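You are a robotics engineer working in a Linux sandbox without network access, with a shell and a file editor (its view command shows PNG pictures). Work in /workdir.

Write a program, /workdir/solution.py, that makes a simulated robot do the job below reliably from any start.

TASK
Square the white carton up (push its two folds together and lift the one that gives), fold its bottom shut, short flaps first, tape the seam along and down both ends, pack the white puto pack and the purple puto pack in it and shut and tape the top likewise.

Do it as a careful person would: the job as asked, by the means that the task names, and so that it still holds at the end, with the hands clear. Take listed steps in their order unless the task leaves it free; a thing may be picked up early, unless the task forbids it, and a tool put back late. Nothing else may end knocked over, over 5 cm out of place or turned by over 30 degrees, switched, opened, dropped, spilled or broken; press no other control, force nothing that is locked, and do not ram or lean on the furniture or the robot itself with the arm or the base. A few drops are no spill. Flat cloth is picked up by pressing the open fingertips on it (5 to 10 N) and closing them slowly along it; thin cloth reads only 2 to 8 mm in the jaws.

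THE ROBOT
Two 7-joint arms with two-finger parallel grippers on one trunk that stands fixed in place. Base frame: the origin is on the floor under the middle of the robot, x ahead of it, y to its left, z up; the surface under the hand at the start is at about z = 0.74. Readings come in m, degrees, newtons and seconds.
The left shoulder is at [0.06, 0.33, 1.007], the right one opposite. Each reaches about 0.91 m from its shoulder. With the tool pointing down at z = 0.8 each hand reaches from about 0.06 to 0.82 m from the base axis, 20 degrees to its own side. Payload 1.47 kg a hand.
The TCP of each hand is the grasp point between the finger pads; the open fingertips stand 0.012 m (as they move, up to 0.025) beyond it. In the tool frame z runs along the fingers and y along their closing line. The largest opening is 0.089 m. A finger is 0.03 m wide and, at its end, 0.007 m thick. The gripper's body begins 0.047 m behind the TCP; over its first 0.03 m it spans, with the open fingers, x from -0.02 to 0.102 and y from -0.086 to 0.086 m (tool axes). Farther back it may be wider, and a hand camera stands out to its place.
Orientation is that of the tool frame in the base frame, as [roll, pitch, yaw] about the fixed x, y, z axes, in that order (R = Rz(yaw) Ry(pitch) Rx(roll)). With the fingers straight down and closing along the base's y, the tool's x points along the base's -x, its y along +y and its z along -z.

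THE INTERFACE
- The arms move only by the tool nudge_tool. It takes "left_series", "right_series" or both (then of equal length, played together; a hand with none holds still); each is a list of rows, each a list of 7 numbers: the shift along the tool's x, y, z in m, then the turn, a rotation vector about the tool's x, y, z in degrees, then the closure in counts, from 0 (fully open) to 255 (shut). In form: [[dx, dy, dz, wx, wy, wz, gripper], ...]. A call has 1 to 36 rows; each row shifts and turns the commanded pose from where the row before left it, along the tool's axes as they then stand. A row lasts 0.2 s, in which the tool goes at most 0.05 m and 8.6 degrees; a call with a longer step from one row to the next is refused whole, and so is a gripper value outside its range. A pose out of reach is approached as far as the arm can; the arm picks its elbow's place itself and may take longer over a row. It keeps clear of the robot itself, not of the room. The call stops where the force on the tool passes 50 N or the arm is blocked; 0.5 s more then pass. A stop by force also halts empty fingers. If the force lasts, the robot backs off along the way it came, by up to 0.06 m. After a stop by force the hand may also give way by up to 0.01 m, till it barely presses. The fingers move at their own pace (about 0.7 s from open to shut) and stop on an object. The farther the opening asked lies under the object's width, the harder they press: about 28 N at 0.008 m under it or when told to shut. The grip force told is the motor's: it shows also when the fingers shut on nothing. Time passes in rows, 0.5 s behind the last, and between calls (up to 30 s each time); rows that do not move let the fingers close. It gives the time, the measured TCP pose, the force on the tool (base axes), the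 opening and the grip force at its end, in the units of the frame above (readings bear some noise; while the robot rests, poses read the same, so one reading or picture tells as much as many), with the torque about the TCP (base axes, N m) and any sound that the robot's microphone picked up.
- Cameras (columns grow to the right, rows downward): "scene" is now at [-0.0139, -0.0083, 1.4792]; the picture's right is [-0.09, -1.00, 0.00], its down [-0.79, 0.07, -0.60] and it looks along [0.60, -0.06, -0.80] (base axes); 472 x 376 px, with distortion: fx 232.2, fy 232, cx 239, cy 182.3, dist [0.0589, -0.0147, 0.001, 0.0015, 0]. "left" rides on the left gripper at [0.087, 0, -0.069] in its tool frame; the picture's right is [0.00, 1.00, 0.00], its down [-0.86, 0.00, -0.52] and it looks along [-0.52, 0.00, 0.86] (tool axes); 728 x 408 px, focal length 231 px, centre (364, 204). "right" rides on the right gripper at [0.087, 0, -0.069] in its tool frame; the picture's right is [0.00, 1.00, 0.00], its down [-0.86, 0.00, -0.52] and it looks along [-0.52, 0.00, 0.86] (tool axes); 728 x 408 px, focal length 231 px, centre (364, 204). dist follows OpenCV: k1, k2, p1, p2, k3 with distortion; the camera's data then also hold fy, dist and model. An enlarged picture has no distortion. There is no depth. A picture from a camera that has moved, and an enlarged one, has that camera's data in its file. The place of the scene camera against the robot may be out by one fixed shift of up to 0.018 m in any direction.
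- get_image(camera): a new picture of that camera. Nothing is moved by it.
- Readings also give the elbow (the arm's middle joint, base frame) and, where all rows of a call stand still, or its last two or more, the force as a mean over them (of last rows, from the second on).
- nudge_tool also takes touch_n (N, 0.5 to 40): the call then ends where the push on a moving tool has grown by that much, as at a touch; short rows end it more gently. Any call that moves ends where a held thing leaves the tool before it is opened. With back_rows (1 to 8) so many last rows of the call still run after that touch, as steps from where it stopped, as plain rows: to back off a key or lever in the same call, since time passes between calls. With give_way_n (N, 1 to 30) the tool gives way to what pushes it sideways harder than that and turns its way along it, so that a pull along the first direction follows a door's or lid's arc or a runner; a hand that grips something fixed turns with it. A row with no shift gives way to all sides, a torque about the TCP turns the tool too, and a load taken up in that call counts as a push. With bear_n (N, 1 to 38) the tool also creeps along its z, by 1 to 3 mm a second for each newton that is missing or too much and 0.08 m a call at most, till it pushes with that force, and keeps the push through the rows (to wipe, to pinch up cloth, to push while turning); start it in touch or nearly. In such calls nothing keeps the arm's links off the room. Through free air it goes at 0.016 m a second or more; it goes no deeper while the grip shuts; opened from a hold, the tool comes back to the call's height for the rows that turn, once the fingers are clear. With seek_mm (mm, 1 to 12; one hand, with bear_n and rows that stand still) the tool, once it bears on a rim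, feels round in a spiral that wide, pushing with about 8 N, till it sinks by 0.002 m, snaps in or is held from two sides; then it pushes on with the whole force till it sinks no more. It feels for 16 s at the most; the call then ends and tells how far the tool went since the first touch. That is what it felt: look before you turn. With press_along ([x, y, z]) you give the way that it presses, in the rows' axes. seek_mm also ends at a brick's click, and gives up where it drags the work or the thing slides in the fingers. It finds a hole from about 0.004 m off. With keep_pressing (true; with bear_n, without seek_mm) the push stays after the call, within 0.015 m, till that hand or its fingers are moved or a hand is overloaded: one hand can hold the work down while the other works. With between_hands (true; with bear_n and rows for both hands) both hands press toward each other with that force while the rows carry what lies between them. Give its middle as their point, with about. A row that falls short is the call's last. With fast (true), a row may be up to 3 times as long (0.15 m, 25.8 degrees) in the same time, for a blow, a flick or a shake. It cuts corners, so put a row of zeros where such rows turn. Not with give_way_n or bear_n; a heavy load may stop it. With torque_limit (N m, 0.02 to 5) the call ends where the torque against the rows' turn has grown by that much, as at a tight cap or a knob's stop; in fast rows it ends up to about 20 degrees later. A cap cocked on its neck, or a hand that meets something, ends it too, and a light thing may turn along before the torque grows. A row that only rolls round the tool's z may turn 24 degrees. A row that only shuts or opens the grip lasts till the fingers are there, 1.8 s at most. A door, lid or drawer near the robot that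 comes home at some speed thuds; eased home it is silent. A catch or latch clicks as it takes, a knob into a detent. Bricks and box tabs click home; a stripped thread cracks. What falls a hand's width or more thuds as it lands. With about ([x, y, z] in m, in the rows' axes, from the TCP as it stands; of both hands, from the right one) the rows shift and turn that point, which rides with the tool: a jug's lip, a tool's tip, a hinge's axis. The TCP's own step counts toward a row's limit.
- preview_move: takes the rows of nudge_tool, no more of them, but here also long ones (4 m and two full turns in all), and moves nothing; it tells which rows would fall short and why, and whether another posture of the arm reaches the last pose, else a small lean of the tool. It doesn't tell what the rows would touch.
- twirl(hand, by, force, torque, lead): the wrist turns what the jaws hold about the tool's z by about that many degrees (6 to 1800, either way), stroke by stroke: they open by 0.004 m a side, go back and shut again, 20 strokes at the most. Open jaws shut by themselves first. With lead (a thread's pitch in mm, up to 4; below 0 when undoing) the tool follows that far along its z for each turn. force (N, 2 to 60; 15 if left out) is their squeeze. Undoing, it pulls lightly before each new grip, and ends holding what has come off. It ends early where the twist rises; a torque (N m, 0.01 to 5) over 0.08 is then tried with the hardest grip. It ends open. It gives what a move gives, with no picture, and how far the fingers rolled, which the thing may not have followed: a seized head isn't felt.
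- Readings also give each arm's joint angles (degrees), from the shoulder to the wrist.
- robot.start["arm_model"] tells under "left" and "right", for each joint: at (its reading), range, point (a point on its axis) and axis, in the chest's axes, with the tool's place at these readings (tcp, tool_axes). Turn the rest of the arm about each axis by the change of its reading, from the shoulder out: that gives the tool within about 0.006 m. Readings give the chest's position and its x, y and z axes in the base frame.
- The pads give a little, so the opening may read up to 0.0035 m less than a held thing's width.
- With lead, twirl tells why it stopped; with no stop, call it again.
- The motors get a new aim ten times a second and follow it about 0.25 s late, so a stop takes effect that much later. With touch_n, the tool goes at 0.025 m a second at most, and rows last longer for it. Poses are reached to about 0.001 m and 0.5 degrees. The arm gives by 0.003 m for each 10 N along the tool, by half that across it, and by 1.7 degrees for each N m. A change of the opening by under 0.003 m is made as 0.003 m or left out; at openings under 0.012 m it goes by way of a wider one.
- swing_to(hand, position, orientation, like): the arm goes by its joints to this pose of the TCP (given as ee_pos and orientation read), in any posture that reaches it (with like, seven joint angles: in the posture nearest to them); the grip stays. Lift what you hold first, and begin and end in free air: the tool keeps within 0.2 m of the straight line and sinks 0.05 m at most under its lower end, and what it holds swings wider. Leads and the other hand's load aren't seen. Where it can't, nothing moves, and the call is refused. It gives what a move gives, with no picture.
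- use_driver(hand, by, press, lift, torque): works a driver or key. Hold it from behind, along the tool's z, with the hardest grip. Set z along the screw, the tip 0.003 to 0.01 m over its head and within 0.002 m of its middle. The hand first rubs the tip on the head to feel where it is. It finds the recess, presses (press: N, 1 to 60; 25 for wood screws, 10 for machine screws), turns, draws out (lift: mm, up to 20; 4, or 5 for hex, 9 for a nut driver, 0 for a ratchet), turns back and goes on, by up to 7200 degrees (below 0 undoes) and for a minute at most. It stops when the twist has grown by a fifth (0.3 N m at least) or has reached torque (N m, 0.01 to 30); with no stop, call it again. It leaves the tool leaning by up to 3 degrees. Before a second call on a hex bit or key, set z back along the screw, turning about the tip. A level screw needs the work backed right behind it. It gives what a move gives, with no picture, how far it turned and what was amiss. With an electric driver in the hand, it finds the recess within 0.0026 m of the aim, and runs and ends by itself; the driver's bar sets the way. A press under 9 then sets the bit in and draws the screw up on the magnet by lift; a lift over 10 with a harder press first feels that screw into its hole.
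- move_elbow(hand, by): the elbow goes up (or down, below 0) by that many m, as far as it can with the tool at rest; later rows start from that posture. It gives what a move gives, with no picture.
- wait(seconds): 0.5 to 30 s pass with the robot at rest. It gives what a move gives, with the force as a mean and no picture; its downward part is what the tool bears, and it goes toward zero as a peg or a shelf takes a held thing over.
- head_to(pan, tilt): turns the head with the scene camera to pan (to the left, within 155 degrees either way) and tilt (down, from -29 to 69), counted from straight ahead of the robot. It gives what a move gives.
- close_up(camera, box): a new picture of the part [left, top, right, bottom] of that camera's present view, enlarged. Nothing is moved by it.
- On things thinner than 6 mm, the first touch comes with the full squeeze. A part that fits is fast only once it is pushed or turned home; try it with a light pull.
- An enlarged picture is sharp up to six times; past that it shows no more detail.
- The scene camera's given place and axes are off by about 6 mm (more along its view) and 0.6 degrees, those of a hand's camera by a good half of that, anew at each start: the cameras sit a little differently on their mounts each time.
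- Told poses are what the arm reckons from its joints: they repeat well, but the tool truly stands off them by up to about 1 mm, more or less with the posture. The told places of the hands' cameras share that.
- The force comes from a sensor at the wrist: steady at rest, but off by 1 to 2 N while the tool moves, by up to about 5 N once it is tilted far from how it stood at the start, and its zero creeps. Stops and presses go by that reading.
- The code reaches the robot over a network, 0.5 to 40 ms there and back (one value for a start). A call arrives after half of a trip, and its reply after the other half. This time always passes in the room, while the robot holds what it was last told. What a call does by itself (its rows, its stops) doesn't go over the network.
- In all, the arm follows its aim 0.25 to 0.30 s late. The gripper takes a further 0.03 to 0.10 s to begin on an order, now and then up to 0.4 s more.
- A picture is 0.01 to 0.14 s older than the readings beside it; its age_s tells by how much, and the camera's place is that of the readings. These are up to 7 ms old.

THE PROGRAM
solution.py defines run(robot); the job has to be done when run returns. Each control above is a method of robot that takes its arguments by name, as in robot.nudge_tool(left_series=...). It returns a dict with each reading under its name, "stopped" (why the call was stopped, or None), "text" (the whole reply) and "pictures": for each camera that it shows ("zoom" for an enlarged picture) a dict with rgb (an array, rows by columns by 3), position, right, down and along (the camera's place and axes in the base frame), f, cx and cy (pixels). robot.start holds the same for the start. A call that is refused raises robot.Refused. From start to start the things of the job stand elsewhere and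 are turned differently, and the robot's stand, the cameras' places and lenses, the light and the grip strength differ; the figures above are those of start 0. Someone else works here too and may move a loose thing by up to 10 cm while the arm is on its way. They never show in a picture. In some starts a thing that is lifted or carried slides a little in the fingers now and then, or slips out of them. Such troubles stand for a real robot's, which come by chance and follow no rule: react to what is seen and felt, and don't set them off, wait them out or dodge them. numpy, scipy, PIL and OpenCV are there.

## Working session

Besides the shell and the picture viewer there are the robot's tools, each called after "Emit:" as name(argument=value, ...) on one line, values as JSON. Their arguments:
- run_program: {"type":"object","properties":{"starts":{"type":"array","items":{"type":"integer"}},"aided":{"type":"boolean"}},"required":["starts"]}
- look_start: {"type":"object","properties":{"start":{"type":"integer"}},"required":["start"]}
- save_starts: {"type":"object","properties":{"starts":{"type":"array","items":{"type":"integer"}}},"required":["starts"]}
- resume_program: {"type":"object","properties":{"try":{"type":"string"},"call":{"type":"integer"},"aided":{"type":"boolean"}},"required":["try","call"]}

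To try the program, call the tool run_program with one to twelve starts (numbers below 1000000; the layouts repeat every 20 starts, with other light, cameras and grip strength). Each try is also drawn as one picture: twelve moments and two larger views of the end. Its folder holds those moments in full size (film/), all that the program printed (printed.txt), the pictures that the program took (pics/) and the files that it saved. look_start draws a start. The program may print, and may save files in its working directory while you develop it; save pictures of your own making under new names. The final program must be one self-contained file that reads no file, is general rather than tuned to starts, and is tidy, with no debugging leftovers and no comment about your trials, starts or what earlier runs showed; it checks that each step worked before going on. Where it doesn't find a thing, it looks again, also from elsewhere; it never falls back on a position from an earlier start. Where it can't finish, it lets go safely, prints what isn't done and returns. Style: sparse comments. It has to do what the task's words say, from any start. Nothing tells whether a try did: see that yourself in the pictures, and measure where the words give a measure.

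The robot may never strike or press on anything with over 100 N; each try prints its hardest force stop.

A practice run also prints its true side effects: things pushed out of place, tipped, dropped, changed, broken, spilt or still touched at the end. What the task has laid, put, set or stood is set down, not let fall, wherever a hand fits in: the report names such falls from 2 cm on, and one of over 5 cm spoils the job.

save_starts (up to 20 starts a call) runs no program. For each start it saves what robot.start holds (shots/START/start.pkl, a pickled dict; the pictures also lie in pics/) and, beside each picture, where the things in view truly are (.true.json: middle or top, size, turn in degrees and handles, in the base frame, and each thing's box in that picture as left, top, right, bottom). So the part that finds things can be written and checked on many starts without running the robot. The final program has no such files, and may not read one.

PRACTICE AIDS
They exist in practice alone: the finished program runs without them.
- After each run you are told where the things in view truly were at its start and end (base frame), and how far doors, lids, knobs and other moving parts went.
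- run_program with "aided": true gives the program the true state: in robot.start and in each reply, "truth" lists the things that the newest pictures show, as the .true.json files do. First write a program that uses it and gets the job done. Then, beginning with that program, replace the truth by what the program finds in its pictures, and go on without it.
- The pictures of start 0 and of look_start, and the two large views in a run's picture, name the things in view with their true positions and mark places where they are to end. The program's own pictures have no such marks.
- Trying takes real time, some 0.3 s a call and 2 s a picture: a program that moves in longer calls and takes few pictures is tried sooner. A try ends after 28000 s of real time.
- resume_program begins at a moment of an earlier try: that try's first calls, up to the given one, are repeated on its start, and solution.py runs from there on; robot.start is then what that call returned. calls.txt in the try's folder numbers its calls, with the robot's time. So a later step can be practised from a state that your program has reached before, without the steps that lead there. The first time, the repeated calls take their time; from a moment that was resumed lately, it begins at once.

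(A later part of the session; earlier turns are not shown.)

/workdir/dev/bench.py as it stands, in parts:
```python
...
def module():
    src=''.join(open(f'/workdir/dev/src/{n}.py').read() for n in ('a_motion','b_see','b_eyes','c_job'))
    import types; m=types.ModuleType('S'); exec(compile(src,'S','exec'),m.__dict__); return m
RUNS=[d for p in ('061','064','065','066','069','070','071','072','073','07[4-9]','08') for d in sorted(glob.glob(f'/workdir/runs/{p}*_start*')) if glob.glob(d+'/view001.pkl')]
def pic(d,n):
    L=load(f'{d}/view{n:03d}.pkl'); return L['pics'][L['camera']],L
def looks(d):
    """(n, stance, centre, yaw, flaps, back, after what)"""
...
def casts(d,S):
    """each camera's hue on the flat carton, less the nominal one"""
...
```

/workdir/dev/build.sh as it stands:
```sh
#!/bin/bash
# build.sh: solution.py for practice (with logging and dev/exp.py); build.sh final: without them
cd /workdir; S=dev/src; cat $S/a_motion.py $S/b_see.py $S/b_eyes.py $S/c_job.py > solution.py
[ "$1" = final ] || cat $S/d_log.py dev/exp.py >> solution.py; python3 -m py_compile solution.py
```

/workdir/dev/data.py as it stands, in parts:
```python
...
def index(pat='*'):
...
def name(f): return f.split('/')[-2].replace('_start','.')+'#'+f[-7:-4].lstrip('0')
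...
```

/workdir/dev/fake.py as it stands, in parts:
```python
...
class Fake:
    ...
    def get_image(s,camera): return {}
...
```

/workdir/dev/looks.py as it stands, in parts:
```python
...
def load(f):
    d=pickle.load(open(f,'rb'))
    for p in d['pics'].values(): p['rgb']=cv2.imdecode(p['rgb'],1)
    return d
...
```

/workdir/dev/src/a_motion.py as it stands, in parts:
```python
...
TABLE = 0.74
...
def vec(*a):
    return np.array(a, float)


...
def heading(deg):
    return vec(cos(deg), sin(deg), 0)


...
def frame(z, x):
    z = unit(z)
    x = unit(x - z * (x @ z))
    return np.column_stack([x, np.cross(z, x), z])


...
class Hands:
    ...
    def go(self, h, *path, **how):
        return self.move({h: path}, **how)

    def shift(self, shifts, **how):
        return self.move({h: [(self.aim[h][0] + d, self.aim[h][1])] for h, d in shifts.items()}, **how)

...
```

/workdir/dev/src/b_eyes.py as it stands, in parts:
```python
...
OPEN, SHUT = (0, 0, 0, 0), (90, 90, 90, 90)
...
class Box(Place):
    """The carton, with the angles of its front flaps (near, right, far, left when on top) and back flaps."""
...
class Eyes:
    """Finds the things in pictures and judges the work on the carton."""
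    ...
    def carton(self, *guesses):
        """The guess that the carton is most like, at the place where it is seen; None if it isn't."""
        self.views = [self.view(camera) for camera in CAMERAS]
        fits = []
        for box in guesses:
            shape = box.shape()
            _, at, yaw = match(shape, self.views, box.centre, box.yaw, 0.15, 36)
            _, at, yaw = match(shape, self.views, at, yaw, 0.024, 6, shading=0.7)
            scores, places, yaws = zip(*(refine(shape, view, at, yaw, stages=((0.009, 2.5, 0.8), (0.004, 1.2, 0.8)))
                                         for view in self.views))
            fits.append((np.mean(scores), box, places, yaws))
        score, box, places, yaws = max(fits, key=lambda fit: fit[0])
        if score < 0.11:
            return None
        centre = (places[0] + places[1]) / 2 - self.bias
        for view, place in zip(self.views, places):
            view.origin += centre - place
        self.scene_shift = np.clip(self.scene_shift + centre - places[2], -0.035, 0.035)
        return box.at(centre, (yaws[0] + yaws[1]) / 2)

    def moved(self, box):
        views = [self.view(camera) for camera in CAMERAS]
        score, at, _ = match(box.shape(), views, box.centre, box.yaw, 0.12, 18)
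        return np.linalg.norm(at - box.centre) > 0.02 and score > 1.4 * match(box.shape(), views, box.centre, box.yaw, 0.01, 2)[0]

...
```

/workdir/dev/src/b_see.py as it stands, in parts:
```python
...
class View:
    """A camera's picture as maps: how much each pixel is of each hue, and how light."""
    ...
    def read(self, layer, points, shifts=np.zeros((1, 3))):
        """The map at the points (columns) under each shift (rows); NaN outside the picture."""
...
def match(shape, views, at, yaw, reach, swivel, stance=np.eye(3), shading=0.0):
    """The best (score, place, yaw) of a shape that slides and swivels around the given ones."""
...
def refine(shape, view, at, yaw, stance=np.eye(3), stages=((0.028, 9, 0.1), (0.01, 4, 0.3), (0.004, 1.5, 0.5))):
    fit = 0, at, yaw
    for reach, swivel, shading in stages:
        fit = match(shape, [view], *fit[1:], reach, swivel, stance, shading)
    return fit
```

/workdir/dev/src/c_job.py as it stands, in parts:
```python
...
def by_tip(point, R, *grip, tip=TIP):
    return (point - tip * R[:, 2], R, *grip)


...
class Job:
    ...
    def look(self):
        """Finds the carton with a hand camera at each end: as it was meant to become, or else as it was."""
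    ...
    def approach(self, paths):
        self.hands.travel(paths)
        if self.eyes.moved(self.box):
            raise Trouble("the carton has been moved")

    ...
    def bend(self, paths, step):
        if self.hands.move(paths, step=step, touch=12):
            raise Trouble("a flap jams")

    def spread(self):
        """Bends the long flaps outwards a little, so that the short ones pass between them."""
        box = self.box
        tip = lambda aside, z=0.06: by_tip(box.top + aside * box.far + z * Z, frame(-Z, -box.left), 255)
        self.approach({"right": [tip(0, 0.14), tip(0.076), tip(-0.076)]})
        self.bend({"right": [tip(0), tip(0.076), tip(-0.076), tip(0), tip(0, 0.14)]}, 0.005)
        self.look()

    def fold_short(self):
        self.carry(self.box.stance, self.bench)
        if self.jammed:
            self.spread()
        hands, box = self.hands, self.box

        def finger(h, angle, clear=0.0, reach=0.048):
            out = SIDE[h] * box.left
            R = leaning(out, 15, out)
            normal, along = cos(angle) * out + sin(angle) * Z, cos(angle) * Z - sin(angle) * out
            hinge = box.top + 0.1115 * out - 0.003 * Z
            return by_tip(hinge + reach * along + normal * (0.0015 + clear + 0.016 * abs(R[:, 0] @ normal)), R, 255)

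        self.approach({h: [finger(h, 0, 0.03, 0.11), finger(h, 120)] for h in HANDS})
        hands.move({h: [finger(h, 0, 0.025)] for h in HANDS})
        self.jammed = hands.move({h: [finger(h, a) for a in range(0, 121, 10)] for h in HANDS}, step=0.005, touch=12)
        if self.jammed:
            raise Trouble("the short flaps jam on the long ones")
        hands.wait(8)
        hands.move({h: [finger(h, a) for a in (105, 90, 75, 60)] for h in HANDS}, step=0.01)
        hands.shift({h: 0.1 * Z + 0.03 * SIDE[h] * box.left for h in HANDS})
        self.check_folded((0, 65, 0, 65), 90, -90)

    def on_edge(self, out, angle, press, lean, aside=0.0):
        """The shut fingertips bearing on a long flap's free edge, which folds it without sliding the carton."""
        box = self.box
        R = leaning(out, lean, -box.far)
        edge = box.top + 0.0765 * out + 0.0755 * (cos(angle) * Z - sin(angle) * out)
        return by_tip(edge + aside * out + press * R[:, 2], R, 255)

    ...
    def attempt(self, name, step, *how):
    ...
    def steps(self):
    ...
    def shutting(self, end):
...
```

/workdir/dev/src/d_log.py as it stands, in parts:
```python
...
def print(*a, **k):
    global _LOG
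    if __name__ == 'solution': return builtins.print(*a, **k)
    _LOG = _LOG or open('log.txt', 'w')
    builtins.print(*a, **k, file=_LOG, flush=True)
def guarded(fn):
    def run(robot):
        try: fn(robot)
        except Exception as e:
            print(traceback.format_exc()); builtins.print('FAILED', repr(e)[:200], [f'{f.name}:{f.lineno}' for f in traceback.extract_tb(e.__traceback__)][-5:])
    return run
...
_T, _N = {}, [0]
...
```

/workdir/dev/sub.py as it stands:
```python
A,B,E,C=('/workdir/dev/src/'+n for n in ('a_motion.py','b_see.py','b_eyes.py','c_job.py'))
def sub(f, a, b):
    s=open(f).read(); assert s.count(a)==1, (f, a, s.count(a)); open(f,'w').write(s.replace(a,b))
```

View /workdir/dev/m.png

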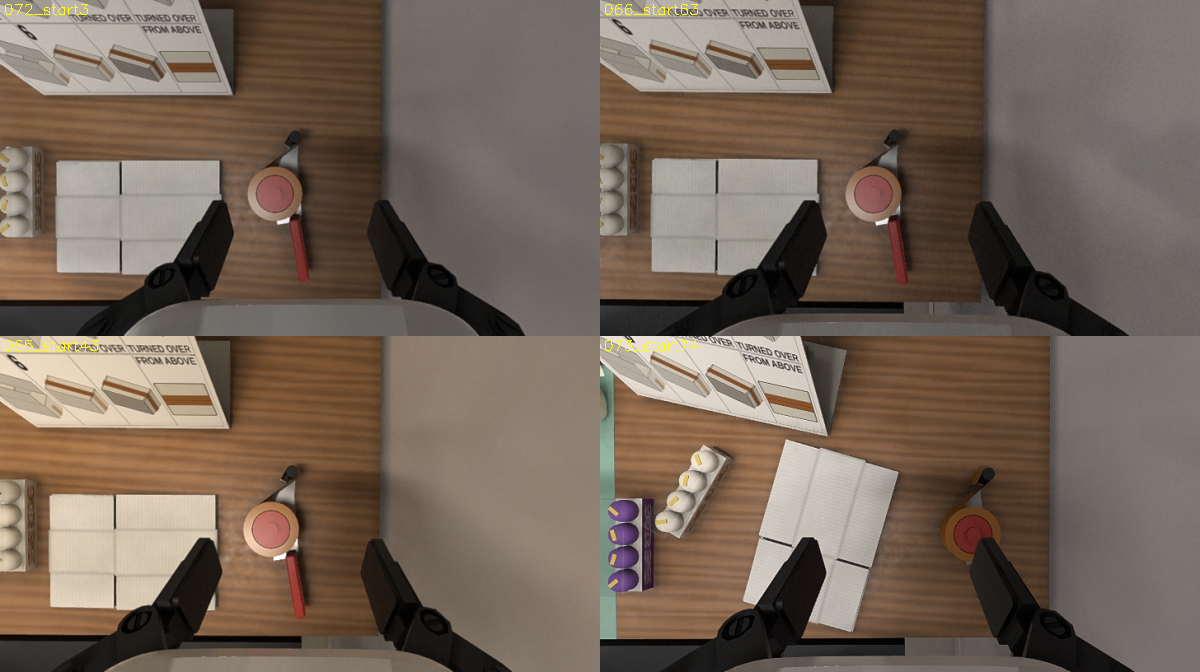

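```bash
cd /workdir/dev; cat > bs.py <<'EOF'
# carton scores: right guess, the previous stance, and a guess far off
from bench import *
import multiprocessing as mp
cv2.setNumThreads(1)
S=module(); C=pickle.load(open('/workdir/dev/casts.pkl','rb'))
def score(views,box):
    shape=box.shape()
    _,at,yaw=S.match(shape,views,box.centre,box.yaw,0.15,36)
    _,at,yaw=S.match(shape,views,at,yaw,0.024,6,shading=0.7)
    return np.mean([S.refine(shape,v,at,yaw,stages=((0.009,2.5,0.8),(0.004,1.2,0.8)))[0] for v in views]),at
def one(d):
    out=[]; prev=None; rng=np.random.default_rng(int(d[23:]))
    for n,stance,c,yaw,flaps,back,last in looks(d)[:24]:
        V=[S.View(p,L['shift']*(L['camera']=='scene'),C[d][L['camera']]) for p,L in (pic(d,k) for k in (n-2,n-1,n))]
        box=S.Box(c,yaw,stance,flaps,back); r=dict(tag=f'{d[23:]}#{n}',stance=stance,last=last)
        changed=prev and (prev.stance!=stance or (flaps==S.SHUT)!=(prev.flaps==S.SHUT))
        if changed or rng.random()<.35:
            r['own']=score(V,box)[0]
            if changed: r['prev']=(prev.stance,score(V,prev)[0])
            else:
                s,at=score(V,box.at(c+[0,rng.choice([-.33,.33]),0],yaw)); r['far']=(s,np.linalg.norm(at-c))
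                e=S.Eyes(None); it=iter(V*2); e.view=lambda cam:next(it); a=rng.uniform(0,360)
                r['moved']=(bool(e.moved(box)),bool(e.moved(box.at(c+.04*S.heading(a),yaw))))
            out.append(r)
        prev=box
    return out
if __name__=='__main__':
    with mp.Pool(2) as p: R=sum(p.map(one,[d for d in RUNS if d[14:17]=='073'],1),[])
    pickle.dump(R,open('/tmp/bs.pkl','wb'))
    import collections
    K=collections.defaultdict(list)
    for r in R:
        K['own',r['stance']].append(r['own'])
        if 'prev' in r: K['ratio',r['stance'],r['prev'][0],r['last']].append(r['prev'][1]/r['own'])
        if 'far' in r and r['far'][1]>.03: K['far',r['stance']].append(r['far'][0])
    for k in sorted(K): print(k,len(K[k]),np.percentile(K[k],[0,50,100]).round(2))
    print(collections.Counter(r['moved'] for r in R if 'moved' in r))
EOF
time OMP_NUM_THREADS=1 python3 bs.py
```

```text
('far', 'flat') 13 [0.29 0.31 0.38]
('far', 'inverted') 19 [0.12 0.15 0.24]
('far', 'upright') 23 [0.12 0.18 0.23]
('own', 'flat') 13 [0.78 0.89 0.94]
('own', 'inverted') 41 [0.42 0.6  0.69]
('own', 'lying') 22 [0.66 0.73 0.78]
('own', 'upright') 44 [0.4  0.58 0.71]
('ratio', 'inverted', 'inverted', 'roll_down_and_cut') 11 [0.88 0.91 0.96]
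('ratio', 'inverted', 'lying', 'carry') 11 [0.52 0.56 0.6 ]
('ratio', 'lying', 'flat', 'square') 11 [0.31 0.33 0.4 ]
('ratio', 'lying', 'inverted', 'carry') 11 [0.59 0.62 0.74]
('ratio', 'upright', 'lying', 'carry') 11 [0.65 0.75 0.8 ]
('ratio', 'upright', 'upright', 'roll_down_and_cut') 10 [0.89 0.9  0.93]
Counter({(False, True): 55})
real	2m49.321s
user	5m5.984s
sys	0m0.938s
```

```bash
cd /workdir/dev; python3 - <<'EOF'
from sub import *
sub(E,'        if score < 0.11:\n            return None\n        centre','        if score < 0.25:\n            return None\n        centre')
EOF
cd ..; sed -n '352,368p' runs/073_start64/log.txt | cut -c1-130; awk '$2>738 && $2<761' runs/073_start64/calls.txt | tr '\n' ';'; python3 -c "
import pickle; print(pickle.load(open('dev/casts.pkl','rb'))['/workdir/runs/073_start64'])"; grep -m1 table_end runs/073_start64/log.txt; grep -m2 "carton flat" runs/073_start64/log.txt
```

```text
731 look:752 SW l[0.459 0.166 1.08 ] F[0.3 -0.2 0 ] q[12 -13 2 114 16 76 101] !! stops so far: 1, the hardest at 58 N  
732 look:752 r[0.458 -0.353 1.081] F[0.1 -0.3 0.5] q[-30 -15 16 113 18 85 72] !! stops so far: 1, the hardest at 58 N  
   V134 carton upright [ 0.452 -0.09 ] -4.1
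735 approach:764 l[0.468 0.117 0.968] F[0 0 -0.5] q[15 -5 -4 130 49 60 69] r[0.436 -0.294 0.97 ] F[-0.3 -0.1 -0.1] q[-28 -13 10 13
737 carry:991 l[0.464 0.071 0.808] F[0 -0.2 -0.2] r[0.441 -0.252 0.806] F[-0.4 0.1 -0.3] !! stops so far: 1, the hardest at 58 N  
740 carry:993 l[0.463 0.049 0.808] F[0.4 1.2 0 ] r[0.443 -0.229 0.808] F[0 -0.7 -0.1] !! stops so far: 1, the hardest at 58 N row 
740 carry:995 l[0.463 0.049 0.808] F[0.3 5.2 0.5] e[0 3 0] r[0.443 -0.229 0.808] F[-0.5 -5.3 -0.2] e[-0 -3 0] !! stops so far: 1, 
744 carry:998 l[0.449 0.049 0.808] F[-0.1 5.1 -2.1] e[-0 4 -1] r[0.449 -0.229 0.81 ] F[-0.3 -5.5 -1.5] e[-0 -3 -0] !! stops so far
746 carry:1000 l[0.449 0.049 0.808] F[0 1.1 -0.1] r[0.45 -0.229 0.809] F[-0.2 -1.3 -0.3] !! stops so far: 1, the hardest at 58 N r
747 carry:1001 l[0.449 0.061 0.808] F[0 0 -0.1] r[0.45 -0.241 0.809] F[0.1 -0.1 0.3] !! stops so far: 1, the hardest at 58 N  
748 carry:1002 l[0.449 0.102 0.948] F[0 -0.3 -0.3] r[0.449 -0.282 0.949] F[-0.1 0 -0.1] !! stops so far: 1, the hardest at 58 N  
750 look:752 l[0.449 0.169 1.079] F[0 -0.2 0.3] q[10 -15 4 116 16 76 101] r[0.45 -0.349 1.08 ] F[0.3 0.1 0.3] q[-26 -16 12 115 18 
   V140 carton upright [ 0.449 -0.089] -0.2
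756 approach:764 l[0.45 0.077 0.974] F[-0.1 0.2 0.2] q[15 -6 12 125 18 55 108] r[0.449 -0.254 0.972] F[-0.1 -0.1 0.2] q[-20 -16 21
757 fold_short:1031 l[0.45 0.07 0.91] F[0.1 -0.2 -0.5] r[0.449 -0.248 0.91 ] F[0.2 0.7 0.2] !! stops so far: 1, the hardest at 58 
760 fold_short:1032 l[0.457 0.043 0.912] F[-0.4 2.2 0.8] r[0.451 -0.219 0.911] F[-0.4 -2.6 0.8] !! stops so far: 2, the hardest at
fold the short top flaps: stopped in row 12 (left hand): the force on the tool passed its limit at 61 N (the readings are from aft
437 739.8 s nudge_tool;438 740.5 s nudge_tool;439 744.5 s nudge_tool;440 745.6 s nudge_tool;441 746.7 s nudge_tool;442 748.3 s nudge_tool;443 750.5 s nudge_tool;444 750.5 s get_image;445 750.6 s get_image;446 750.7 s get_image;447 755.7 s nudge_tool;448 755.7 s get_image;449 755.8 s get_image;450 755.9 s get_image;451 757.4 s nudge_tool;452 760.2 s nudge_tool;{'left': array([0.02290297, 0.04159868]), 'right': array([0.02525738, 0.04253306]), 'scene': array([-0.0247894 ,  0.01958237])}
   V6 table_end -0.641153106670217
   V9 carton flat [ 0.469 -0.132] -23.7
   V21 carton flat [ 0.451 -0.119] -0.9
```

```bash
cd /workdir; cat > dev/exp.py <<'EOF'


def run(robot):
    job = Job(robot); job.hands.wall = -.641
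    job.spot, job.bench = vec(.449, -.16, TABLE), vec(.449, -.09, TABLE)
    job.eyes.casts = {'left': vec(.023, .042), 'right': vec(.025, .043), 'scene': vec(-.025, .02)}
    job.box = Box(job.bench, 0, 'upright', OPEN, 90); job.look()
    for name, step, *how in list(job.shutting('top'))[:3]: job.attempt(name, step, *how)
run = guarded(run)
EOF
dev/build.sh
```

```text
(no output)
```

Emit:
resume_program(try="073_start64", call=443)

```text
start 64: the program ran to its end; ended at 765 s after 21 calls; force stops 5, the hardest at 58 N; side effects: none; picture: runs/077_start64/film.png
truly, at the start (base frame, m): white carton middle [0.501, -0.062, 0.741], turned -114.0 degrees; white puto pack middle [0.546, 0.198, 0.762], turned 14.0 degrees; white carton inside top [0.461, -0.044, 0.818], turned -114.0 degrees; purple puto pack middle [0.474, 0.312, 0.762], turned 10.0 degrees; white carton back wall middle [0.442, -0.2, 0.75], turned to 178.0 degrees (shut 90.0, open 0.0); white carton back bottom flap middle [0.361, -0.164, 0.75], turned to 0.0 degrees (shut 90.0, open 0.0); white carton front bottom flap middle [0.421, -0.027, 0.741], turned to 0.0 degrees (shut 90.0, open 0.0); white carton left wall middle [0.515, -0.03, 0.748], turned to 2.0 degrees (shut 90.0, open 0.0); white carton left bottom flap middle [0.438, 0.004, 0.748], turned to 0.0 degrees (shut 90.0, open 0.0); white carton back top flap middle [0.522, -0.235, 0.75], turned to 0.0 degrees (shut 90.0, open 0.0); white carton front top flap middle [0.582, -0.097, 0.741], turned to 0.0 degrees (shut 90.0, open 0.0); white carton left top flap middle [0.593, -0.064, 0.748], turned to 0.0 degrees (shut 90.0, open 0.0); red tape gun middle [0.54, -0.434, 0.769], turned 27.0 degrees
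truly, at the end (base frame, m): white carton middle [0.547, 0.588, 0.791], turned -24.0 degrees; purple puto pack middle [0.491, 0.645, 0.762], turned -24.0 degrees; white carton back top flap middle [0.485, 0.453, 0.879], turned to 8.5 degrees (shut 90.0, open 0.0); white carton right top flap middle [0.617, 0.472, 0.876], turned to -1.3 degrees (shut 90.0, open 0.0); white carton back wall middle [0.483, 0.448, 0.791], turned to 89.8 degrees (shut 90.0, open 0.0); white carton left top flap middle [0.412, 0.564, 0.876], turned to -1.4 degrees (shut 90.0, open 0.0); white carton front top flap middle [0.548, 0.591, 0.879], turned to -5.4 degrees (shut 90.0, open 0.0); white carton right wall middle [0.616, 0.472, 0.791], turned to 90.2 degrees (shut 90.0, open 0.0); white carton left wall middle [0.413, 0.564, 0.791], turned to 90.2 degrees (shut 90.0, open 0.0); red tape gun middle [0.525, -0.461, 0.769], turned 6.0 degrees
truly, parts that move: white carton back wall turns from 90 (shut) to 0 (open) degrees: 178 at the start, 45 to 178 on the way, 89.8 at the end; white carton back bottom flap turns from 90 (shut) to 0 (open) degrees: 0 at the start, -0.5 to 90.3 on the way, 90 at the end; white carton front bottom flap turns from 90 (shut) to 0 (open) degrees: 0 at the start, 0 to 90.3 on the way, 90 at the end; white carton left wall turns from 90 (shut) to 0 (open) degrees: 2 at the start, 2 to 135 on the way, 90.2 at the end; white carton left bottom flap turns from 90 (shut) to 0 (open) degrees: 0 at the start, 0 to 116.6 on the way, 89.7 at the end; white carton back top flap turns from 90 (shut) to 0 (open) degrees: 0 at the start, -6.2 to 17.9 on the way, 8.5 at the end; white carton front top flap turns from 90 (shut) to 0 (open) degrees: 0 at the start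, -18 to 1.2 on the way, -5.4 at the end; white carton left top flap turns from 90 (shut) to 0 (open) degrees: 0 at the start, -2.8 to 2.4 on the way, -1.4 at the end
FAILED Trouble('the carton is nowhere to be seen') ['run:1479', 'run:1554', 'look:794']
```

```bash
cd /workdir; cat > dev/exp.py <<'EOF'


def run(robot):
    job = Job(robot); hands = job.hands
    for name, step, *how in job.steps():
        if name.startswith('fold the short'):
            box = job.box; s = 1 if robot.start['left_ee_pos'][1] * 1e4 % 2 < 1 else -1
            tip = lambda aside, z=0.06: by_tip(box.top + s * aside * box.far + z * Z, frame(-Z, -box.left), 255)
            job.approach({'right': [tip(.11, .14), tip(.11)]}); hands.go('right', tip(.11), tip(.074), tip(.11), tip(.11, .14), step=.005); job.look()
        job.attempt(name, step, *how)
        t = robot.get_image(camera='scene').get('truth') or []
        print(name, [(x['name'][13:], x.get('angle', x)) for x in t if 'bottom flap' in x['name']][:4] if 'bottom' in name else '')
        if name.startswith('fold the far'): return
run = guarded(run)
EOF
dev/build.sh
```

```text
(no output)
```

Emit:
run_program(starts=[3,4])

```text
start 3: the program ran to its end; ended at 343 s after 197 calls; force stops 0; side effects: none; picture: runs/078_start3/film.png
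truly, at the start (base frame, m): white carton middle [0.366, -0.015, 0.741], turned -90.0 degrees; white puto pack middle [0.424, 0.156, 0.762], turned 0.0 degrees; white carton inside top [0.321, -0.015, 0.818], turned -90.0 degrees; purple puto pack middle [0.381, 0.318, 0.762], turned 57.0 degrees; white carton left wall middle [0.366, 0.02, 0.748], turned to 2.0 degrees (shut 90.0, open 0.0); white carton left top flap middle [0.451, 0.02, 0.748], turned to 0.0 degrees (shut 90.0, open 0.0); white carton front top flap middle [0.454, -0.015, 0.741], turned to 0.0 degrees (shut 90.0, open 0.0); white carton left bottom flap middle [0.281, 0.02, 0.748], turned to 0.0 degrees (shut 90.0, open 0.0); white carton front bottom flap middle [0.278, -0.015, 0.741], turned to 0.0 degrees (shut 90.0, open 0.0); white carton back wall middle [0.366, -0.165, 0.75], turned to 178.0 degrees (shut 90.0, open 0.0); white carton back top flap middle [0.454, -0.165, 0.75], turned to 0.0 degrees (shut 90.0, open 0.0); white carton back bottom flap middle [0.278, -0.165, 0.75], turned to 0.0 degrees (shut 90.0, open 0.0); carton leaflet middle [0.735, -0.09, 0.873], turned -90.0 degrees
truly, at the end (base frame, m): white carton middle [0.338, -0.086, 0.865], turned -88.0 degrees; white puto pack middle [0.399, 0.338, 0.762], turned 0.0 degrees; white carton inside top [0.414, -0.084, 0.91], turned -88.0 degrees; purple puto pack middle [0.399, 0.478, 0.762], turned 0.0 degrees; white carton left bottom flap middle [0.412, -0.011, 0.914], turned to 86.8 degrees (shut 90.0, open 0.0); white carton right bottom flap middle [0.416, -0.158, 0.914], turned to 87.1 degrees (shut 90.0, open 0.0); white carton left wall middle [0.411, 0.027, 0.865], turned to 89.7 degrees (shut 90.0, open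 0.0); white carton right wall middle [0.417, -0.196, 0.865], turned to 89.7 degrees (shut 90.0, open 0.0); white carton front bottom flap middle [0.365, -0.086, 0.942], turned to 45.5 degrees (shut 90.0, open 0.0); white carton back bottom flap middle [0.462, -0.083, 0.941], turned to 48.5 degrees (shut 90.0, open 0.0); white carton left top flap middle [0.411, 0.027, 0.781], turned to -0.0 degrees (shut 90.0, open 0.0); white carton right top flap middle [0.417, -0.196, 0.781], turned to 0.0 degrees (shut 90.0, open 0.0); red tape gun middle [0.488, -0.451, 0.769], turned 6.0 degrees; white carton back wall middle [0.491, -0.083, 0.865], turned to 90.3 degrees (shut 90.0, open 0.0); white carton front top flap middle [0.338, -0.086, 0.778], turned to 1.0 degrees (shut 90.0, open 0.0); white carton back top flap middle [0.49, -0.083, 0.778], turned to 1.6 degrees (shut 90.0, open 0.0)
truly, parts that move: white carton left wall turns from 90 (shut) to 0 (open) degrees: 2 at the start, 2 to 134.8 on the way, 89.7 at the end; white carton left top flap turns from 90 (shut) to 0 (open) degrees: 0 at the start, 0 to 0 on the way, -0 at the end; white carton front top flap turns from 90 (shut) to 0 (open) degrees: 0 at the start, -1.5 to 1 on the way, 1 at the end; white carton left bottom flap turns from 90 (shut) to 0 (open) degrees: 0 at the start, 0 to 110.6 on the way, 86.8 at the end; white carton front bottom flap turns from 90 (shut) to 0 (open) degrees: 0 at the start, 0 to 84.2 on the way, 45.5 at the end; white carton back wall turns from 90 (shut) to 0 (open) degrees: 178 at the start, 45.2 to 178 on the way, 90.3 at the end; white carton back top flap turns from 90 (shut) to 0 (open) degrees: 0 at the start, 0 to 3.9 on the way, 1.6 at the end; white carton back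 bottom flap turns from 90 (shut) to 0 (open) degrees: 0 at the start, 0 to 86.7 on the way, 48.5 at the end

start 4: the program ran to its end; ended at 320 s after 188 calls; force stops 0; side effects: none; picture: runs/078_start4/film.png
truly, at the start (base frame, m): white carton middle [0.501, -0.062, 0.741], turned -114.0 degrees; white puto pack middle [0.546, 0.198, 0.762], turned 14.0 degrees; white carton inside top [0.461, -0.044, 0.818], turned -114.0 degrees; purple puto pack middle [0.474, 0.313, 0.762], turned 10.0 degrees; white carton back wall middle [0.442, -0.199, 0.75], turned to 178.0 degrees (shut 90.0, open 0.0); white carton back bottom flap middle [0.361, -0.164, 0.75], turned to 0.0 degrees (shut 90.0, open 0.0); white carton back top flap middle [0.522, -0.234, 0.75], turned to 0.0 degrees (shut 90.0, open 0.0); white carton front bottom flap middle [0.421, -0.027, 0.741], turned to 0.0 degrees (shut 90.0, open 0.0); white carton left wall middle [0.515, -0.03, 0.748], turned to 2.0 degrees (shut 90.0, open 0.0); white carton left bottom flap middle [0.438, 0.004, 0.748], turned to 0.0 degrees (shut 90.0, open 0.0); white carton front top flap middle [0.582, -0.097, 0.741], turned to 0.0 degrees (shut 90.0, open 0.0); white carton left top flap middle [0.593, -0.063, 0.748], turned to 0.0 degrees (shut 90.0, open 0.0); red tape gun middle [0.541, -0.434, 0.769], turned 27.0 degrees
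truly, at the end (base frame, m): white carton middle [0.376, -0.093, 0.865], turned -89.0 degrees; white puto pack middle [0.441, 0.34, 0.762], turned 0.0 degrees; white carton inside top [0.452, -0.092, 0.91], turned -89.0 degrees; purple puto pack middle [0.439, 0.48, 0.762], turned 0.0 degrees; white carton right bottom flap middle [0.453, -0.166, 0.914], turned to 86.9 degrees (shut 90.0, open 0.0); white carton left bottom flap middle [0.452, -0.019, 0.914], turned to 86.8 degrees (shut 90.0, open 0.0); white carton right wall middle [0.454, -0.204, 0.865], turned to 89.8 degrees (shut 90.0, open 0.0); white carton left wall middle [0.451, 0.019, 0.865], turned to 89.8 degrees (shut 90.0, open 0.0); white carton front bottom flap middle [0.403, -0.093, 0.942], turned to 46.0 degrees (shut 90.0, open 0.0); white carton back bottom flap middle [0.501, -0.092, 0.941], turned to 48.1 degrees (shut 90.0, open 0.0); white carton right top flap middle [0.453, -0.204, 0.781], turned to -0.0 degrees (shut 90.0, open 0.0); white carton left top flap middle [0.451, 0.019, 0.781], turned to -0.0 degrees (shut 90.0, open 0.0); red tape gun middle [0.532, -0.455, 0.769], turned 6.0 degrees; white carton back wall middle [0.529, -0.091, 0.865], turned to 90.2 degrees (shut 90.0, open 0.0); white carton front top flap middle [0.376, -0.093, 0.778], turned to 0.8 degrees (shut 90.0, open 0.0); white carton back top flap middle [0.528, -0.092, 0.778], turned to 1.6 degrees (shut 90.0, open 0.0)
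truly, parts that move: white carton back wall turns from 90 (shut) to 0 (open) degrees: 178 at the start, 45 to 178 on the way, 90.2 at the end; white carton back bottom flap turns from 90 (shut) to 0 (open) degrees: 0 at the start, 0 to 86.8 on the way, 48.1 at the end; white carton back top flap turns from 90 (shut) to 0 (open) degrees: 0 at the start, -0.1 to 3.5 on the way, 1.6 at the end; white carton front bottom flap turns from 90 (shut) to 0 (open) degrees: 0 at the start, 0 to 84.6 on the way, 46 at the end; white carton left wall turns from 90 (shut) to 0 (open) degrees: 2 at the start, 2 to 135 on the way, 89.8 at the end; white carton left bottom flap turns from 90 (shut) to 0 (open) degrees: 0 at the start, 0 to 116.5 on the way, 86.8 at the end; white carton front top flap turns from 90 (shut) to 0 (open) degrees: 0 at the start, -1.3 to 1.2 on the way, 0.8 at the end; white carton left top flap turns from 90 (shut) to 0 (open) degrees: 0 at the start, 0 to 0 on the way, -0 at the end
```

```bash
cd /workdir; for s in 3 4; do grep -E "run:|fold_short|spread|bend|jam|V[0-9]+ (carton|flap)" runs/078_start$s/log.txt | sed -n '4,42p' | sed 's/ q\[[^]]*\]//g; s/\b0\./\./g' | cut -c1-140; echo; done
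```

```text
   V38 carton inverted [ .409 -.088] .1
   V44 carton inverted [ .425 -.09 ] -.1
   V50 carton inverted [ .409 -.091] .5
250 fold_short:1082 l[.408 .068 .984] F[.3 .1 .4] r[.41 -.25 .985] F[-.2 -.2 .3]  
257 fold_short:1083 l[.409 -.024 .927] F[.1 .5 4.1] e[0 -3 4] r[.41 -.16 .924] F[.4 -.3 4 ]  
267 fold_short:1087 l[.409 -.013 .966] F[-.2 0 0 ] r[.41 -.17 .965] F[.4 -.3 -.1]  
268 fold_short:1088 l[.408 .018 1.066] F[.1 .1 -.1] r[.41 -.2 1.065] F[0 -.3 -.4]  
   V56 carton inverted [ .409 -.093] .7
   V56 flap 65
   V56 flap 70
289 bend:1057 r[.361 -.093 1.004] F[-2.3 -.9 5.5] e[-0 1 3]  
296 bend:1057 r[.398 -.092 .951] F[-.5 1.1 4.5] e[-0 1 3]  
   V62 carton inverted [ .412 -.084] 1.2
   V62 flap 45
328 bend:1057 r[.419 -.084 .946] F[.1 .2 3.1] e[0 -0 2]  
   V68 carton inverted [ .413 -.083] 1.1
   V68 flap 45

   V35 carton inverted [ .454 -.089] -.2
   V41 carton inverted [ .439 -.091] .1
   V47 carton inverted [ .452 -.09 ] .9
226 fold_short:1082 l[.449 .07 .985] F[-.3 .2 .2] r[.454 -.249 .984] F[.5 .4 .2]  
234 fold_short:1083 l[.451 -.02 .925] F[.5 -.2 3.8] e[1 -0 2] r[.452 -.159 .926] F[.7 0 3.8] e[-1 1 2]  
244 fold_short:1087 l[.451 -.01 .965] F[-.2 .1 -.2] r[.452 -.169 .966] F[.4 -.2 -.2]  
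245 fold_short:1088 l[.45 .019 1.065] F[-.2 -.2 -.1] r[.452 -.199 1.065] F[-.1 -.1 -.6]  
   V53 carton inverted [ .45  -.091] .4
   V53 flap 70
   V53 flap 65
265 bend:1057 r[.403 -.09 1.004] F[-2 .3 5.8] e[0 1 4]  
272 bend:1057 r[.439 -.09 .951] F[-1 1.4 4.1] e[0 1 2]  
   V59 carton inverted [ .451 -.09 ] .4
   V59 flap 45
305 bend:1057 r[.457 -.09 .946] F[.1 -.2 3.1] e[0 0 2]  
   V65 carton inverted [ .451 -.09 ] .7
   V65 flap 45
```

```bash
cd /workdir/dev; python3 - <<'EOF'
from sub import *
s=open(C).read()
a=s.index('    def spread(self):'); b=s.index('    def fold_short')
s=s[:a]+'''    def spread(self):
        """Bends the long flaps outwards a little, so that the short ones pass between them."""
        for out in (self.box.far, -self.box.far):
            edge = lambda angle, press: self.on_edge(out, angle, press, -10)
            self.approach({"right": [edge(2, -0.05), edge(-10, 0)]})
            self.hands.go("right", edge(2, -0.012))
            self.bend({"right": [edge(2, 0.004), edge(-10, 0.004), edge(-4, -0.003)]}, 0.004)
            self.hands.shift({"right": 0.05 * Z})
        self.look()

'''+s[b:]
open(C,'w').write(s)
EOF
cd ..; cat > dev/exp.py <<'EOF'


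def run(robot):
    job = Job(robot); hands = job.hands
    for name, step, *how in job.steps():
        if name.startswith('fold the short'):
            out = job.box.far * (1 if job.bench[0] < .42 else -1)
            edge = lambda a, p: job.on_edge(out, a, p, 10)
            job.approach({'right': [edge(0, -.05), edge(12, 0)]}); hands.go('right', edge(0, -.012)); hands.go('right', edge(0, .004), edge(14, .004), edge(7, -.003), edge(7, -.05), step=.004); job.look()
        job.attempt(name, step, *how)
        if name.startswith('fold the far'): return
_look = Job.look
def _l(self):
    r = _look(self); print('flaps', [(k[13:], {a: b for a, b in t.items() if a not in ('name', 'centre', 'size', 'box')}) for k, t in _T.items() if k.endswith(('back bottom flap', 'front bottom flap'))]); return r
Job.look = _l
run = guarded(run)
EOF
dev/build.sh
```

```text
(no output)
```

Emit:
run_program(starts=[3,4], aided=true)

```text
start 3: the program ran to its end; ended at 325 s after 174 calls; force stops 0; side effects: none; picture: runs/079_start3/film.png
truly, at the start (base frame, m): white carton middle [0.366, -0.015, 0.741], turned -90.0 degrees; white puto pack middle [0.424, 0.156, 0.762], turned 0.0 degrees; white carton inside top [0.321, -0.015, 0.818], turned -90.0 degrees; purple puto pack middle [0.381, 0.318, 0.762], turned 57.0 degrees; white carton left wall middle [0.366, 0.02, 0.748], turned to 2.0 degrees (shut 90.0, open 0.0); white carton left top flap middle [0.451, 0.02, 0.748], turned to 0.0 degrees (shut 90.0, open 0.0); white carton front top flap middle [0.454, -0.015, 0.741], turned to 0.0 degrees (shut 90.0, open 0.0); white carton left bottom flap middle [0.281, 0.02, 0.748], turned to 0.0 degrees (shut 90.0, open 0.0); white carton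 front bottom flap middle [0.278, -0.015, 0.741], turned to 0.0 degrees (shut 90.0, open 0.0); white carton back wall middle [0.366, -0.165, 0.75], turned to 178.0 degrees (shut 90.0, open 0.0); white carton back top flap middle [0.454, -0.165, 0.75], turned to 0.0 degrees (shut 90.0, open 0.0); white carton back bottom flap middle [0.278, -0.165, 0.75], turned to 0.0 degrees (shut 90.0, open 0.0); carton leaflet middle [0.735, -0.09, 0.873], turned -90.0 degrees
truly, at the end (base frame, m): white carton middle [0.329, -0.092, 0.865], turned -90.0 degrees; white puto pack middle [0.399, 0.339, 0.762], turned 0.0 degrees; white carton inside top [0.406, -0.092, 0.91], turned -90.0 degrees; purple puto pack middle [0.398, 0.48, 0.762], turned 0.0 degrees; white carton right bottom flap middle [0.406, -0.166, 0.914], turned to 87.0 degrees (shut 90.0, open 0.0); white carton left bottom flap middle [0.406, -0.019, 0.914], turned to 86.8 degrees (shut 90.0, open 0.0); white carton right wall middle [0.406, -0.204, 0.865], turned to 89.8 degrees (shut 90.0, open 0.0); white carton left wall middle [0.406, 0.019, 0.865], turned to 89.8 degrees (shut 90.0, open 0.0); white carton front bottom flap middle [0.357, -0.092, 0.942], turned to 45.7 degrees (shut 90.0, open 0.0); white carton back bottom flap middle [0.454, -0.092, 0.941], turned to 48.4 degrees (shut 90.0, open 0.0); white carton right top flap middle [0.406, -0.204, 0.781], turned to -0.0 degrees (shut 90.0, open 0.0); white carton left top flap middle [0.406, 0.019, 0.781], turned to -0.0 degrees (shut 90.0, open 0.0); red tape gun middle [0.487, -0.451, 0.769], turned 6.0 degrees; white carton back wall middle [0.482, -0.092, 0.865], turned to 90.2 degrees (shut 90.0, open 0.0); white carton front top flap middle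 [0.33, -0.092, 0.778], turned to 0.9 degrees (shut 90.0, open 0.0); white carton back top flap middle [0.481, -0.092, 0.778], turned to 1.6 degrees (shut 90.0, open 0.0)
truly, parts that move: white carton left wall turns from 90 (shut) to 0 (open) degrees: 2 at the start, 2 to 134.9 on the way, 89.8 at the end; white carton left top flap turns from 90 (shut) to 0 (open) degrees: 0 at the start, 0 to 0 on the way, -0 at the end; white carton front top flap turns from 90 (shut) to 0 (open) degrees: 0 at the start, -1.5 to 1.6 on the way, 0.9 at the end; white carton left bottom flap turns from 90 (shut) to 0 (open) degrees: 0 at the start, 0 to 116.7 on the way, 86.8 at the end; white carton front bottom flap turns from 90 (shut) to 0 (open) degrees: 0 at the start, 0 to 84.4 on the way, 45.7 at the end; white carton back wall turns from 90 (shut) to 0 (open) degrees: 178 at the start, 45.1 to 178 on the way, 90.2 at the end; white carton back top flap turns from 90 (shut) to 0 (open) degrees: 0 at the start, -1.1 to 3 on the way, 1.6 at the end; white carton back bottom flap turns from 90 (shut) to 0 (open) degrees: 0 at the start, 0 to 86.7 on the way, 48.4 at the end

start 4: the program ran to its end; ended at 309 s after 166 calls; force stops 0; side effects: none; picture: runs/079_start4/film.png
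truly, at the start (base frame, m): white carton middle [0.501, -0.062, 0.741], turned -114.0 degrees; white puto pack middle [0.546, 0.198, 0.762], turned 14.0 degrees; white carton inside top [0.461, -0.044, 0.818], turned -114.0 degrees; purple puto pack middle [0.474, 0.313, 0.762], turned 10.0 degrees; white carton back wall middle [0.442, -0.199, 0.75], turned to 178.0 degrees (shut 90.0, open 0.0); white carton back bottom flap middle [0.361, -0.164, 0.75], turned to 0.0 degrees (shut 90.0, open 0.0); white carton back top flap middle [0.522, -0.234, 0.75], turned to 0.0 degrees (shut 90.0, open 0.0); white carton front bottom flap middle [0.421, -0.027, 0.741], turned to 0.0 degrees (shut 90.0, open 0.0); white carton left wall middle [0.515, -0.03, 0.748], turned to 2.0 degrees (shut 90.0, open 0.0); white carton left bottom flap middle [0.438, 0.004, 0.748], turned to 0.0 degrees (shut 90.0, open 0.0); white carton front top flap middle [0.582, -0.097, 0.741], turned to 0.0 degrees (shut 90.0, open 0.0); white carton left top flap middle [0.593, -0.063, 0.748], turned to 0.0 degrees (shut 90.0, open 0.0); red tape gun middle [0.541, -0.434, 0.769], turned 27.0 degrees
truly, at the end (base frame, m): white carton middle [0.387, -0.097, 0.865], turned -90.0 degrees; white puto pack middle [0.44, 0.34, 0.762], turned 0.0 degrees; white carton inside top [0.464, -0.097, 0.91], turned -90.0 degrees; purple puto pack middle [0.44, 0.481, 0.762], turned 0.0 degrees; white carton right bottom flap middle [0.464, -0.171, 0.914], turned to 87.0 degrees (shut 90.0, open 0.0); white carton left bottom flap middle [0.463, -0.024, 0.914], turned to 86.7 degrees (shut 90.0, open 0.0); white carton right wall middle [0.464, -0.209, 0.865], turned to 89.8 degrees (shut 90.0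, open 0.0); white carton left wall middle [0.463, 0.014, 0.865], turned to 89.8 degrees (shut 90.0, open 0.0); white carton front bottom flap middle [0.414, -0.097, 0.942], turned to 45.4 degrees (shut 90.0, open 0.0); white carton back bottom flap middle [0.512, -0.097, 0.941], turned to 48.0 degrees (shut 90.0, open 0.0); white carton left top flap middle [0.463, 0.014, 0.781], turned to -0.0 degrees (shut 90.0, open 0.0); white carton right top flap middle [0.464, -0.209, 0.781], turned to -0.0 degrees (shut 90.0, open 0.0); red tape gun middle [0.532, -0.454, 0.769], turned 6.0 degrees; white carton back wall middle [0.54, -0.097, 0.865], turned to 90.2 degrees (shut 90.0, open 0.0); white carton front top flap middle [0.388, -0.097, 0.778], turned to 1.0 degrees (shut 90.0, open 0.0); white carton back top flap middle [0.539, -0.097, 0.778], turned to 1.7 degrees (shut 90.0, open 0.0)
truly, parts that move: white carton back wall turns from 90 (shut) to 0 (open) degrees: 178 at the start, 45.1 to 178 on the way, 90.2 at the end; white carton back bottom flap turns from 90 (shut) to 0 (open) degrees: 0 at the start, 0 to 86.8 on the way, 48 at the end; white carton back top flap turns from 90 (shut) to 0 (open) degrees: 0 at the start, 0 to 4.6 on the way, 1.7 at the end; white carton front bottom flap turns from 90 (shut) to 0 (open) degrees: 0 at the start, 0 to 84.2 on the way, 45.4 at the end; white carton left wall turns from 90 (shut) to 0 (open) degrees: 2 at the start, 2 to 134.9 on the way, 89.8 at the end; white carton left bottom flap turns from 90 (shut) to 0 (open) degrees: 0 at the start, 0 to 118.7 on the way, 86.7 at the end; white carton front top flap turns from 90 (shut) to 0 (open) degrees: 0 at the start, -1.1 to 1.3 on the way, 1 at the end; white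 carton left top flap turns from 90 (shut) to 0 (open) degrees: 0 at the start, 0 to 0 on the way, -0 at the end
```

```bash
cd /workdir; for s in 3 4; do grep -A400 -m1 "carton inverted" runs/079_start$s/log.txt | grep -E "^flaps|run:|fold_short|spread|bend|jam|V[0-9]+ (carton|flap)" | head -12 | sed 's/ q\[[^]]*\]//g; s/\b0\./\./g' | cut -c1-200; echo; done; grep -m3 -A3 " l\?r\[0.4[89].* 1.0[0-9]*\] F" runs/079_start3/log.txt | head -8 | cut -c1-120
```

```text
   V38 carton inverted [ .409 -.089] .2 err[-2.  2.] .2
flaps [('front bottom flap', {'handles': [[.334, -.055, .983]], 'moves': 'turns', 'axis': [.0, 1.0, .0], 'pivot': [.334, -.091, .915], 'now': .1, 'shut_open': [90.0, .0]}), ('back bottom flap', {'hand
   V44 carton inverted [ .404 -.09 ] .1 err[-1.  1.] .1
flaps [('front bottom flap', {'handles': [[.328, -.055, .983]], 'moves': 'turns', 'axis': [.0, 1.0, .0], 'pivot': [.328, -.09, .915], 'now': .1, 'shut_open': [90.0, .0]}), ('back bottom flap', {'handl
232 fold_short:1084 l[.404 .069 .985] F[0 0 0] r[.405 -.249 .984] F[-.1 .2 -.3]  
239 fold_short:1085 l[.404 -.021 .925] F[.8 .1 4.1] e[-0 -1 2] r[.404 -.159 .925] F[-.3 -.1 3.5]  
249 fold_short:1089 l[.404 -.011 .965] F[-.1 .1 -.2] r[.404 -.169 .966] F[-.1 .2 -.2]  
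251 fold_short:1090 l[.404 .019 1.066] F[.2 -.3 0 ] r[.404 -.199 1.066] F[.1 .6 -.4]  
   V50 carton inverted [ .403 -.09 ] -.1 err[-2.  2.] -.4
flaps [('front bottom flap', {'handles': [[.328, -.056, .983]], 'moves': 'turns', 'axis': [.0, 1.0, .0], 'pivot': [.328, -.091, .915], 'now': .1, 'shut_open': [90.0, .0]}), ('back bottom flap', {'hand
   V50 flap 70
   V50 flap 70

   V35 carton inverted [ .455 -.088] -.2 err[1. 3.] -.4
flaps [('front bottom flap', {'handles': [[.377, -.056, .983]], 'moves': 'turns', 'axis': [.0, 1.0, .0], 'pivot': [.377, -.091, .915], 'now': .1, 'shut_open': [90.0, .0]}), ('back bottom flap', {'hand
   V41 carton inverted [ .459 -.091] .0 err[-1.  1.] -.2
flaps [('front bottom flap', {'handles': [[.385, -.056, .983]], 'moves': 'turns', 'axis': [.0, 1.0, .0], 'pivot': [.383, -.092, .915], 'now': 1.3, 'shut_open': [90.0, .0]}), ('back bottom flap', {'han
213 fold_short:1084 l[.459 .07 .983] F[.1 .2 -.3] r[.459 -.251 .984] F[0 .3 .3]  
221 fold_short:1085 l[.459 -.022 .926] F[.3 .5 4.1] e[-0 -1 2] r[.459 -.159 .925] F[.1 -.2 3.1] e[-0 1 2]  
231 fold_short:1089 l[.459 -.012 .965] F[-.4 .1 -.1] r[.459 -.169 .965] F[0 .1 .1]  
233 fold_short:1090 l[.459 .017 1.065] F[-.6 0 .1] r[.459 -.2 1.065] F[-.2 .3 .1]  
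   V47 carton inverted [ .457 -.096] .5 err[-3.  .] .3
flaps [('front bottom flap', {'handles': [[.384, -.06, .983]], 'moves': 'turns', 'axis': [-.01, 1.0, .0], 'pivot': [.383, -.096, .915], 'now': 1.3, 'shut_open': [90.0, .0]}), ('back bottom flap', {'ha
   V47 flap 70
   V47 flap 60

212 approach:799 SW r[0.499 -0.09 1.064] F[-0.3 -0.5 -0.1] q[ 17 13 11 84 2 92 -152]  
214 approach:799 r[0.499 -0.09 1.064] F[0.1 -0.3 -0.3] q[ 17 13 11 84 2 92 -152]  
215 r[0.493 -0.089 1.028] F[-0.1 -0.1 0.6]  
221 r[0.491 -0.09 1.064] F[-0.1 0 -0.2]  
226 look:787 SW r[0.409 -0.35 1.079] F[-0.4 -0.1 0 ] q[-14 -23 1 122 15 85 75]  
227 look:787 r[0.409 -0.35 1.08 ] F[-0.1 0 0.2] q[-14 -23 1 122 15 85 75]  
```

```bash
cd /workdir; cat > dev/exp.py <<'EOF'


def run(robot):
    job = Job(robot); hands = job.hands
    for name, step, *how in job.steps():
        if name.startswith('fold the short'):
            out = job.box.far * (1 if job.bench[0] < .42 else -1)
            edge = lambda a, p: job.on_edge(out, a, p, 15)
            job.approach({'right': [edge(0, -.05), edge(12, 0)]}); hands.go('right', edge(0, -.012)); hands.go('right', edge(0, .005), edge(10, .005), edge(20, .005), edge(10, -.003), edge(7, -.05), step=.004); job.look()
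        job.attempt(name, step, *how)
        if name.startswith('fold the far'): return
_look = Job.look
def _l(self):
    r = _look(self); print('flaps', [(k[13:], t.get('now')) for k, t in _T.items() if k.endswith(('back bottom flap', 'front bottom flap'))]); return r
Job.look = _l
run = guarded(run)
EOF
cd dev; python3 - <<'EOF'
from sub import *
sub(C,"[edge(2, 0.004), edge(-10, 0.004), edge(-4, -0.003)]","[edge(2, 0.005), edge(-12, 0.005), edge(-5, -0.003)]")
EOF
cd ..; dev/build.sh; for s in 3 4; do awk '/get_image/{g=$1} /nudge|swing/{if($2>185 && $2<215) printf "%s@%s(%s) ", $1,$2,g}' runs/079_start$s/calls.txt; echo; grep -m1 -B2 -A3 "carton inverted" runs/079_start$s/log.txt | cut -c1-60; done
```

```text
99@187.0(97) 103@189.4(102) 104@191.8(102) 105@192.6(102) 106@198.0(102) 107@200.0(102) 108@201.2(102) 109@202.7(102) 110@205.1(102) 114@212.5(113) 115@213.8(113) 
203 carry:1039 l[0.426 0.101 1.012] F[-0.7 0 -2.3] r[0.425 -
205 look:787 l[0.41 0.169 1.081] F[0.2 -0.5 -0.7] q[ 8 -23 6
   V38 carton inverted [ 0.409 -0.089] 0.2 err[-2.  2.] 0.2
flaps [('front bottom flap', {'handles': [[0.334, -0.055, 0.
212 approach:799 SW r[0.499 -0.09 1.064] F[-0.3 -0.5 -0.1] q
214 approach:799 r[0.499 -0.09 1.064] F[0.1 -0.3 -0.3] q[ 17
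102@186.1(94) 106@193.4(105) 107@194.8(105) 111@196.2(110) 112@201.8(110) 113@206.7(110) 114@208.0(110) 118@211.2(117) 122@213.1(121) 
184 carry:1039 l[0.467 0.099 1.008] F[0.2 -1.4 -2.6] r[0.469
186 look:787 l[0.452 0.171 1.08 ] F[0.3 -0.4 -0.5] q[-1 -15 
   V35 carton inverted [ 0.455 -0.088] -0.2 err[1. 3.] -0.4
flaps [('front bottom flap', {'handles': [[0.377, -0.056, 0.
193 approach:799 SW r[0.363 -0.09 1.065] F[0.3 -0.3 0.7] q[ 
195 approach:799 r[0.363 -0.09 1.065] F[0.3 -0.3 0.7] q[ 41 
```

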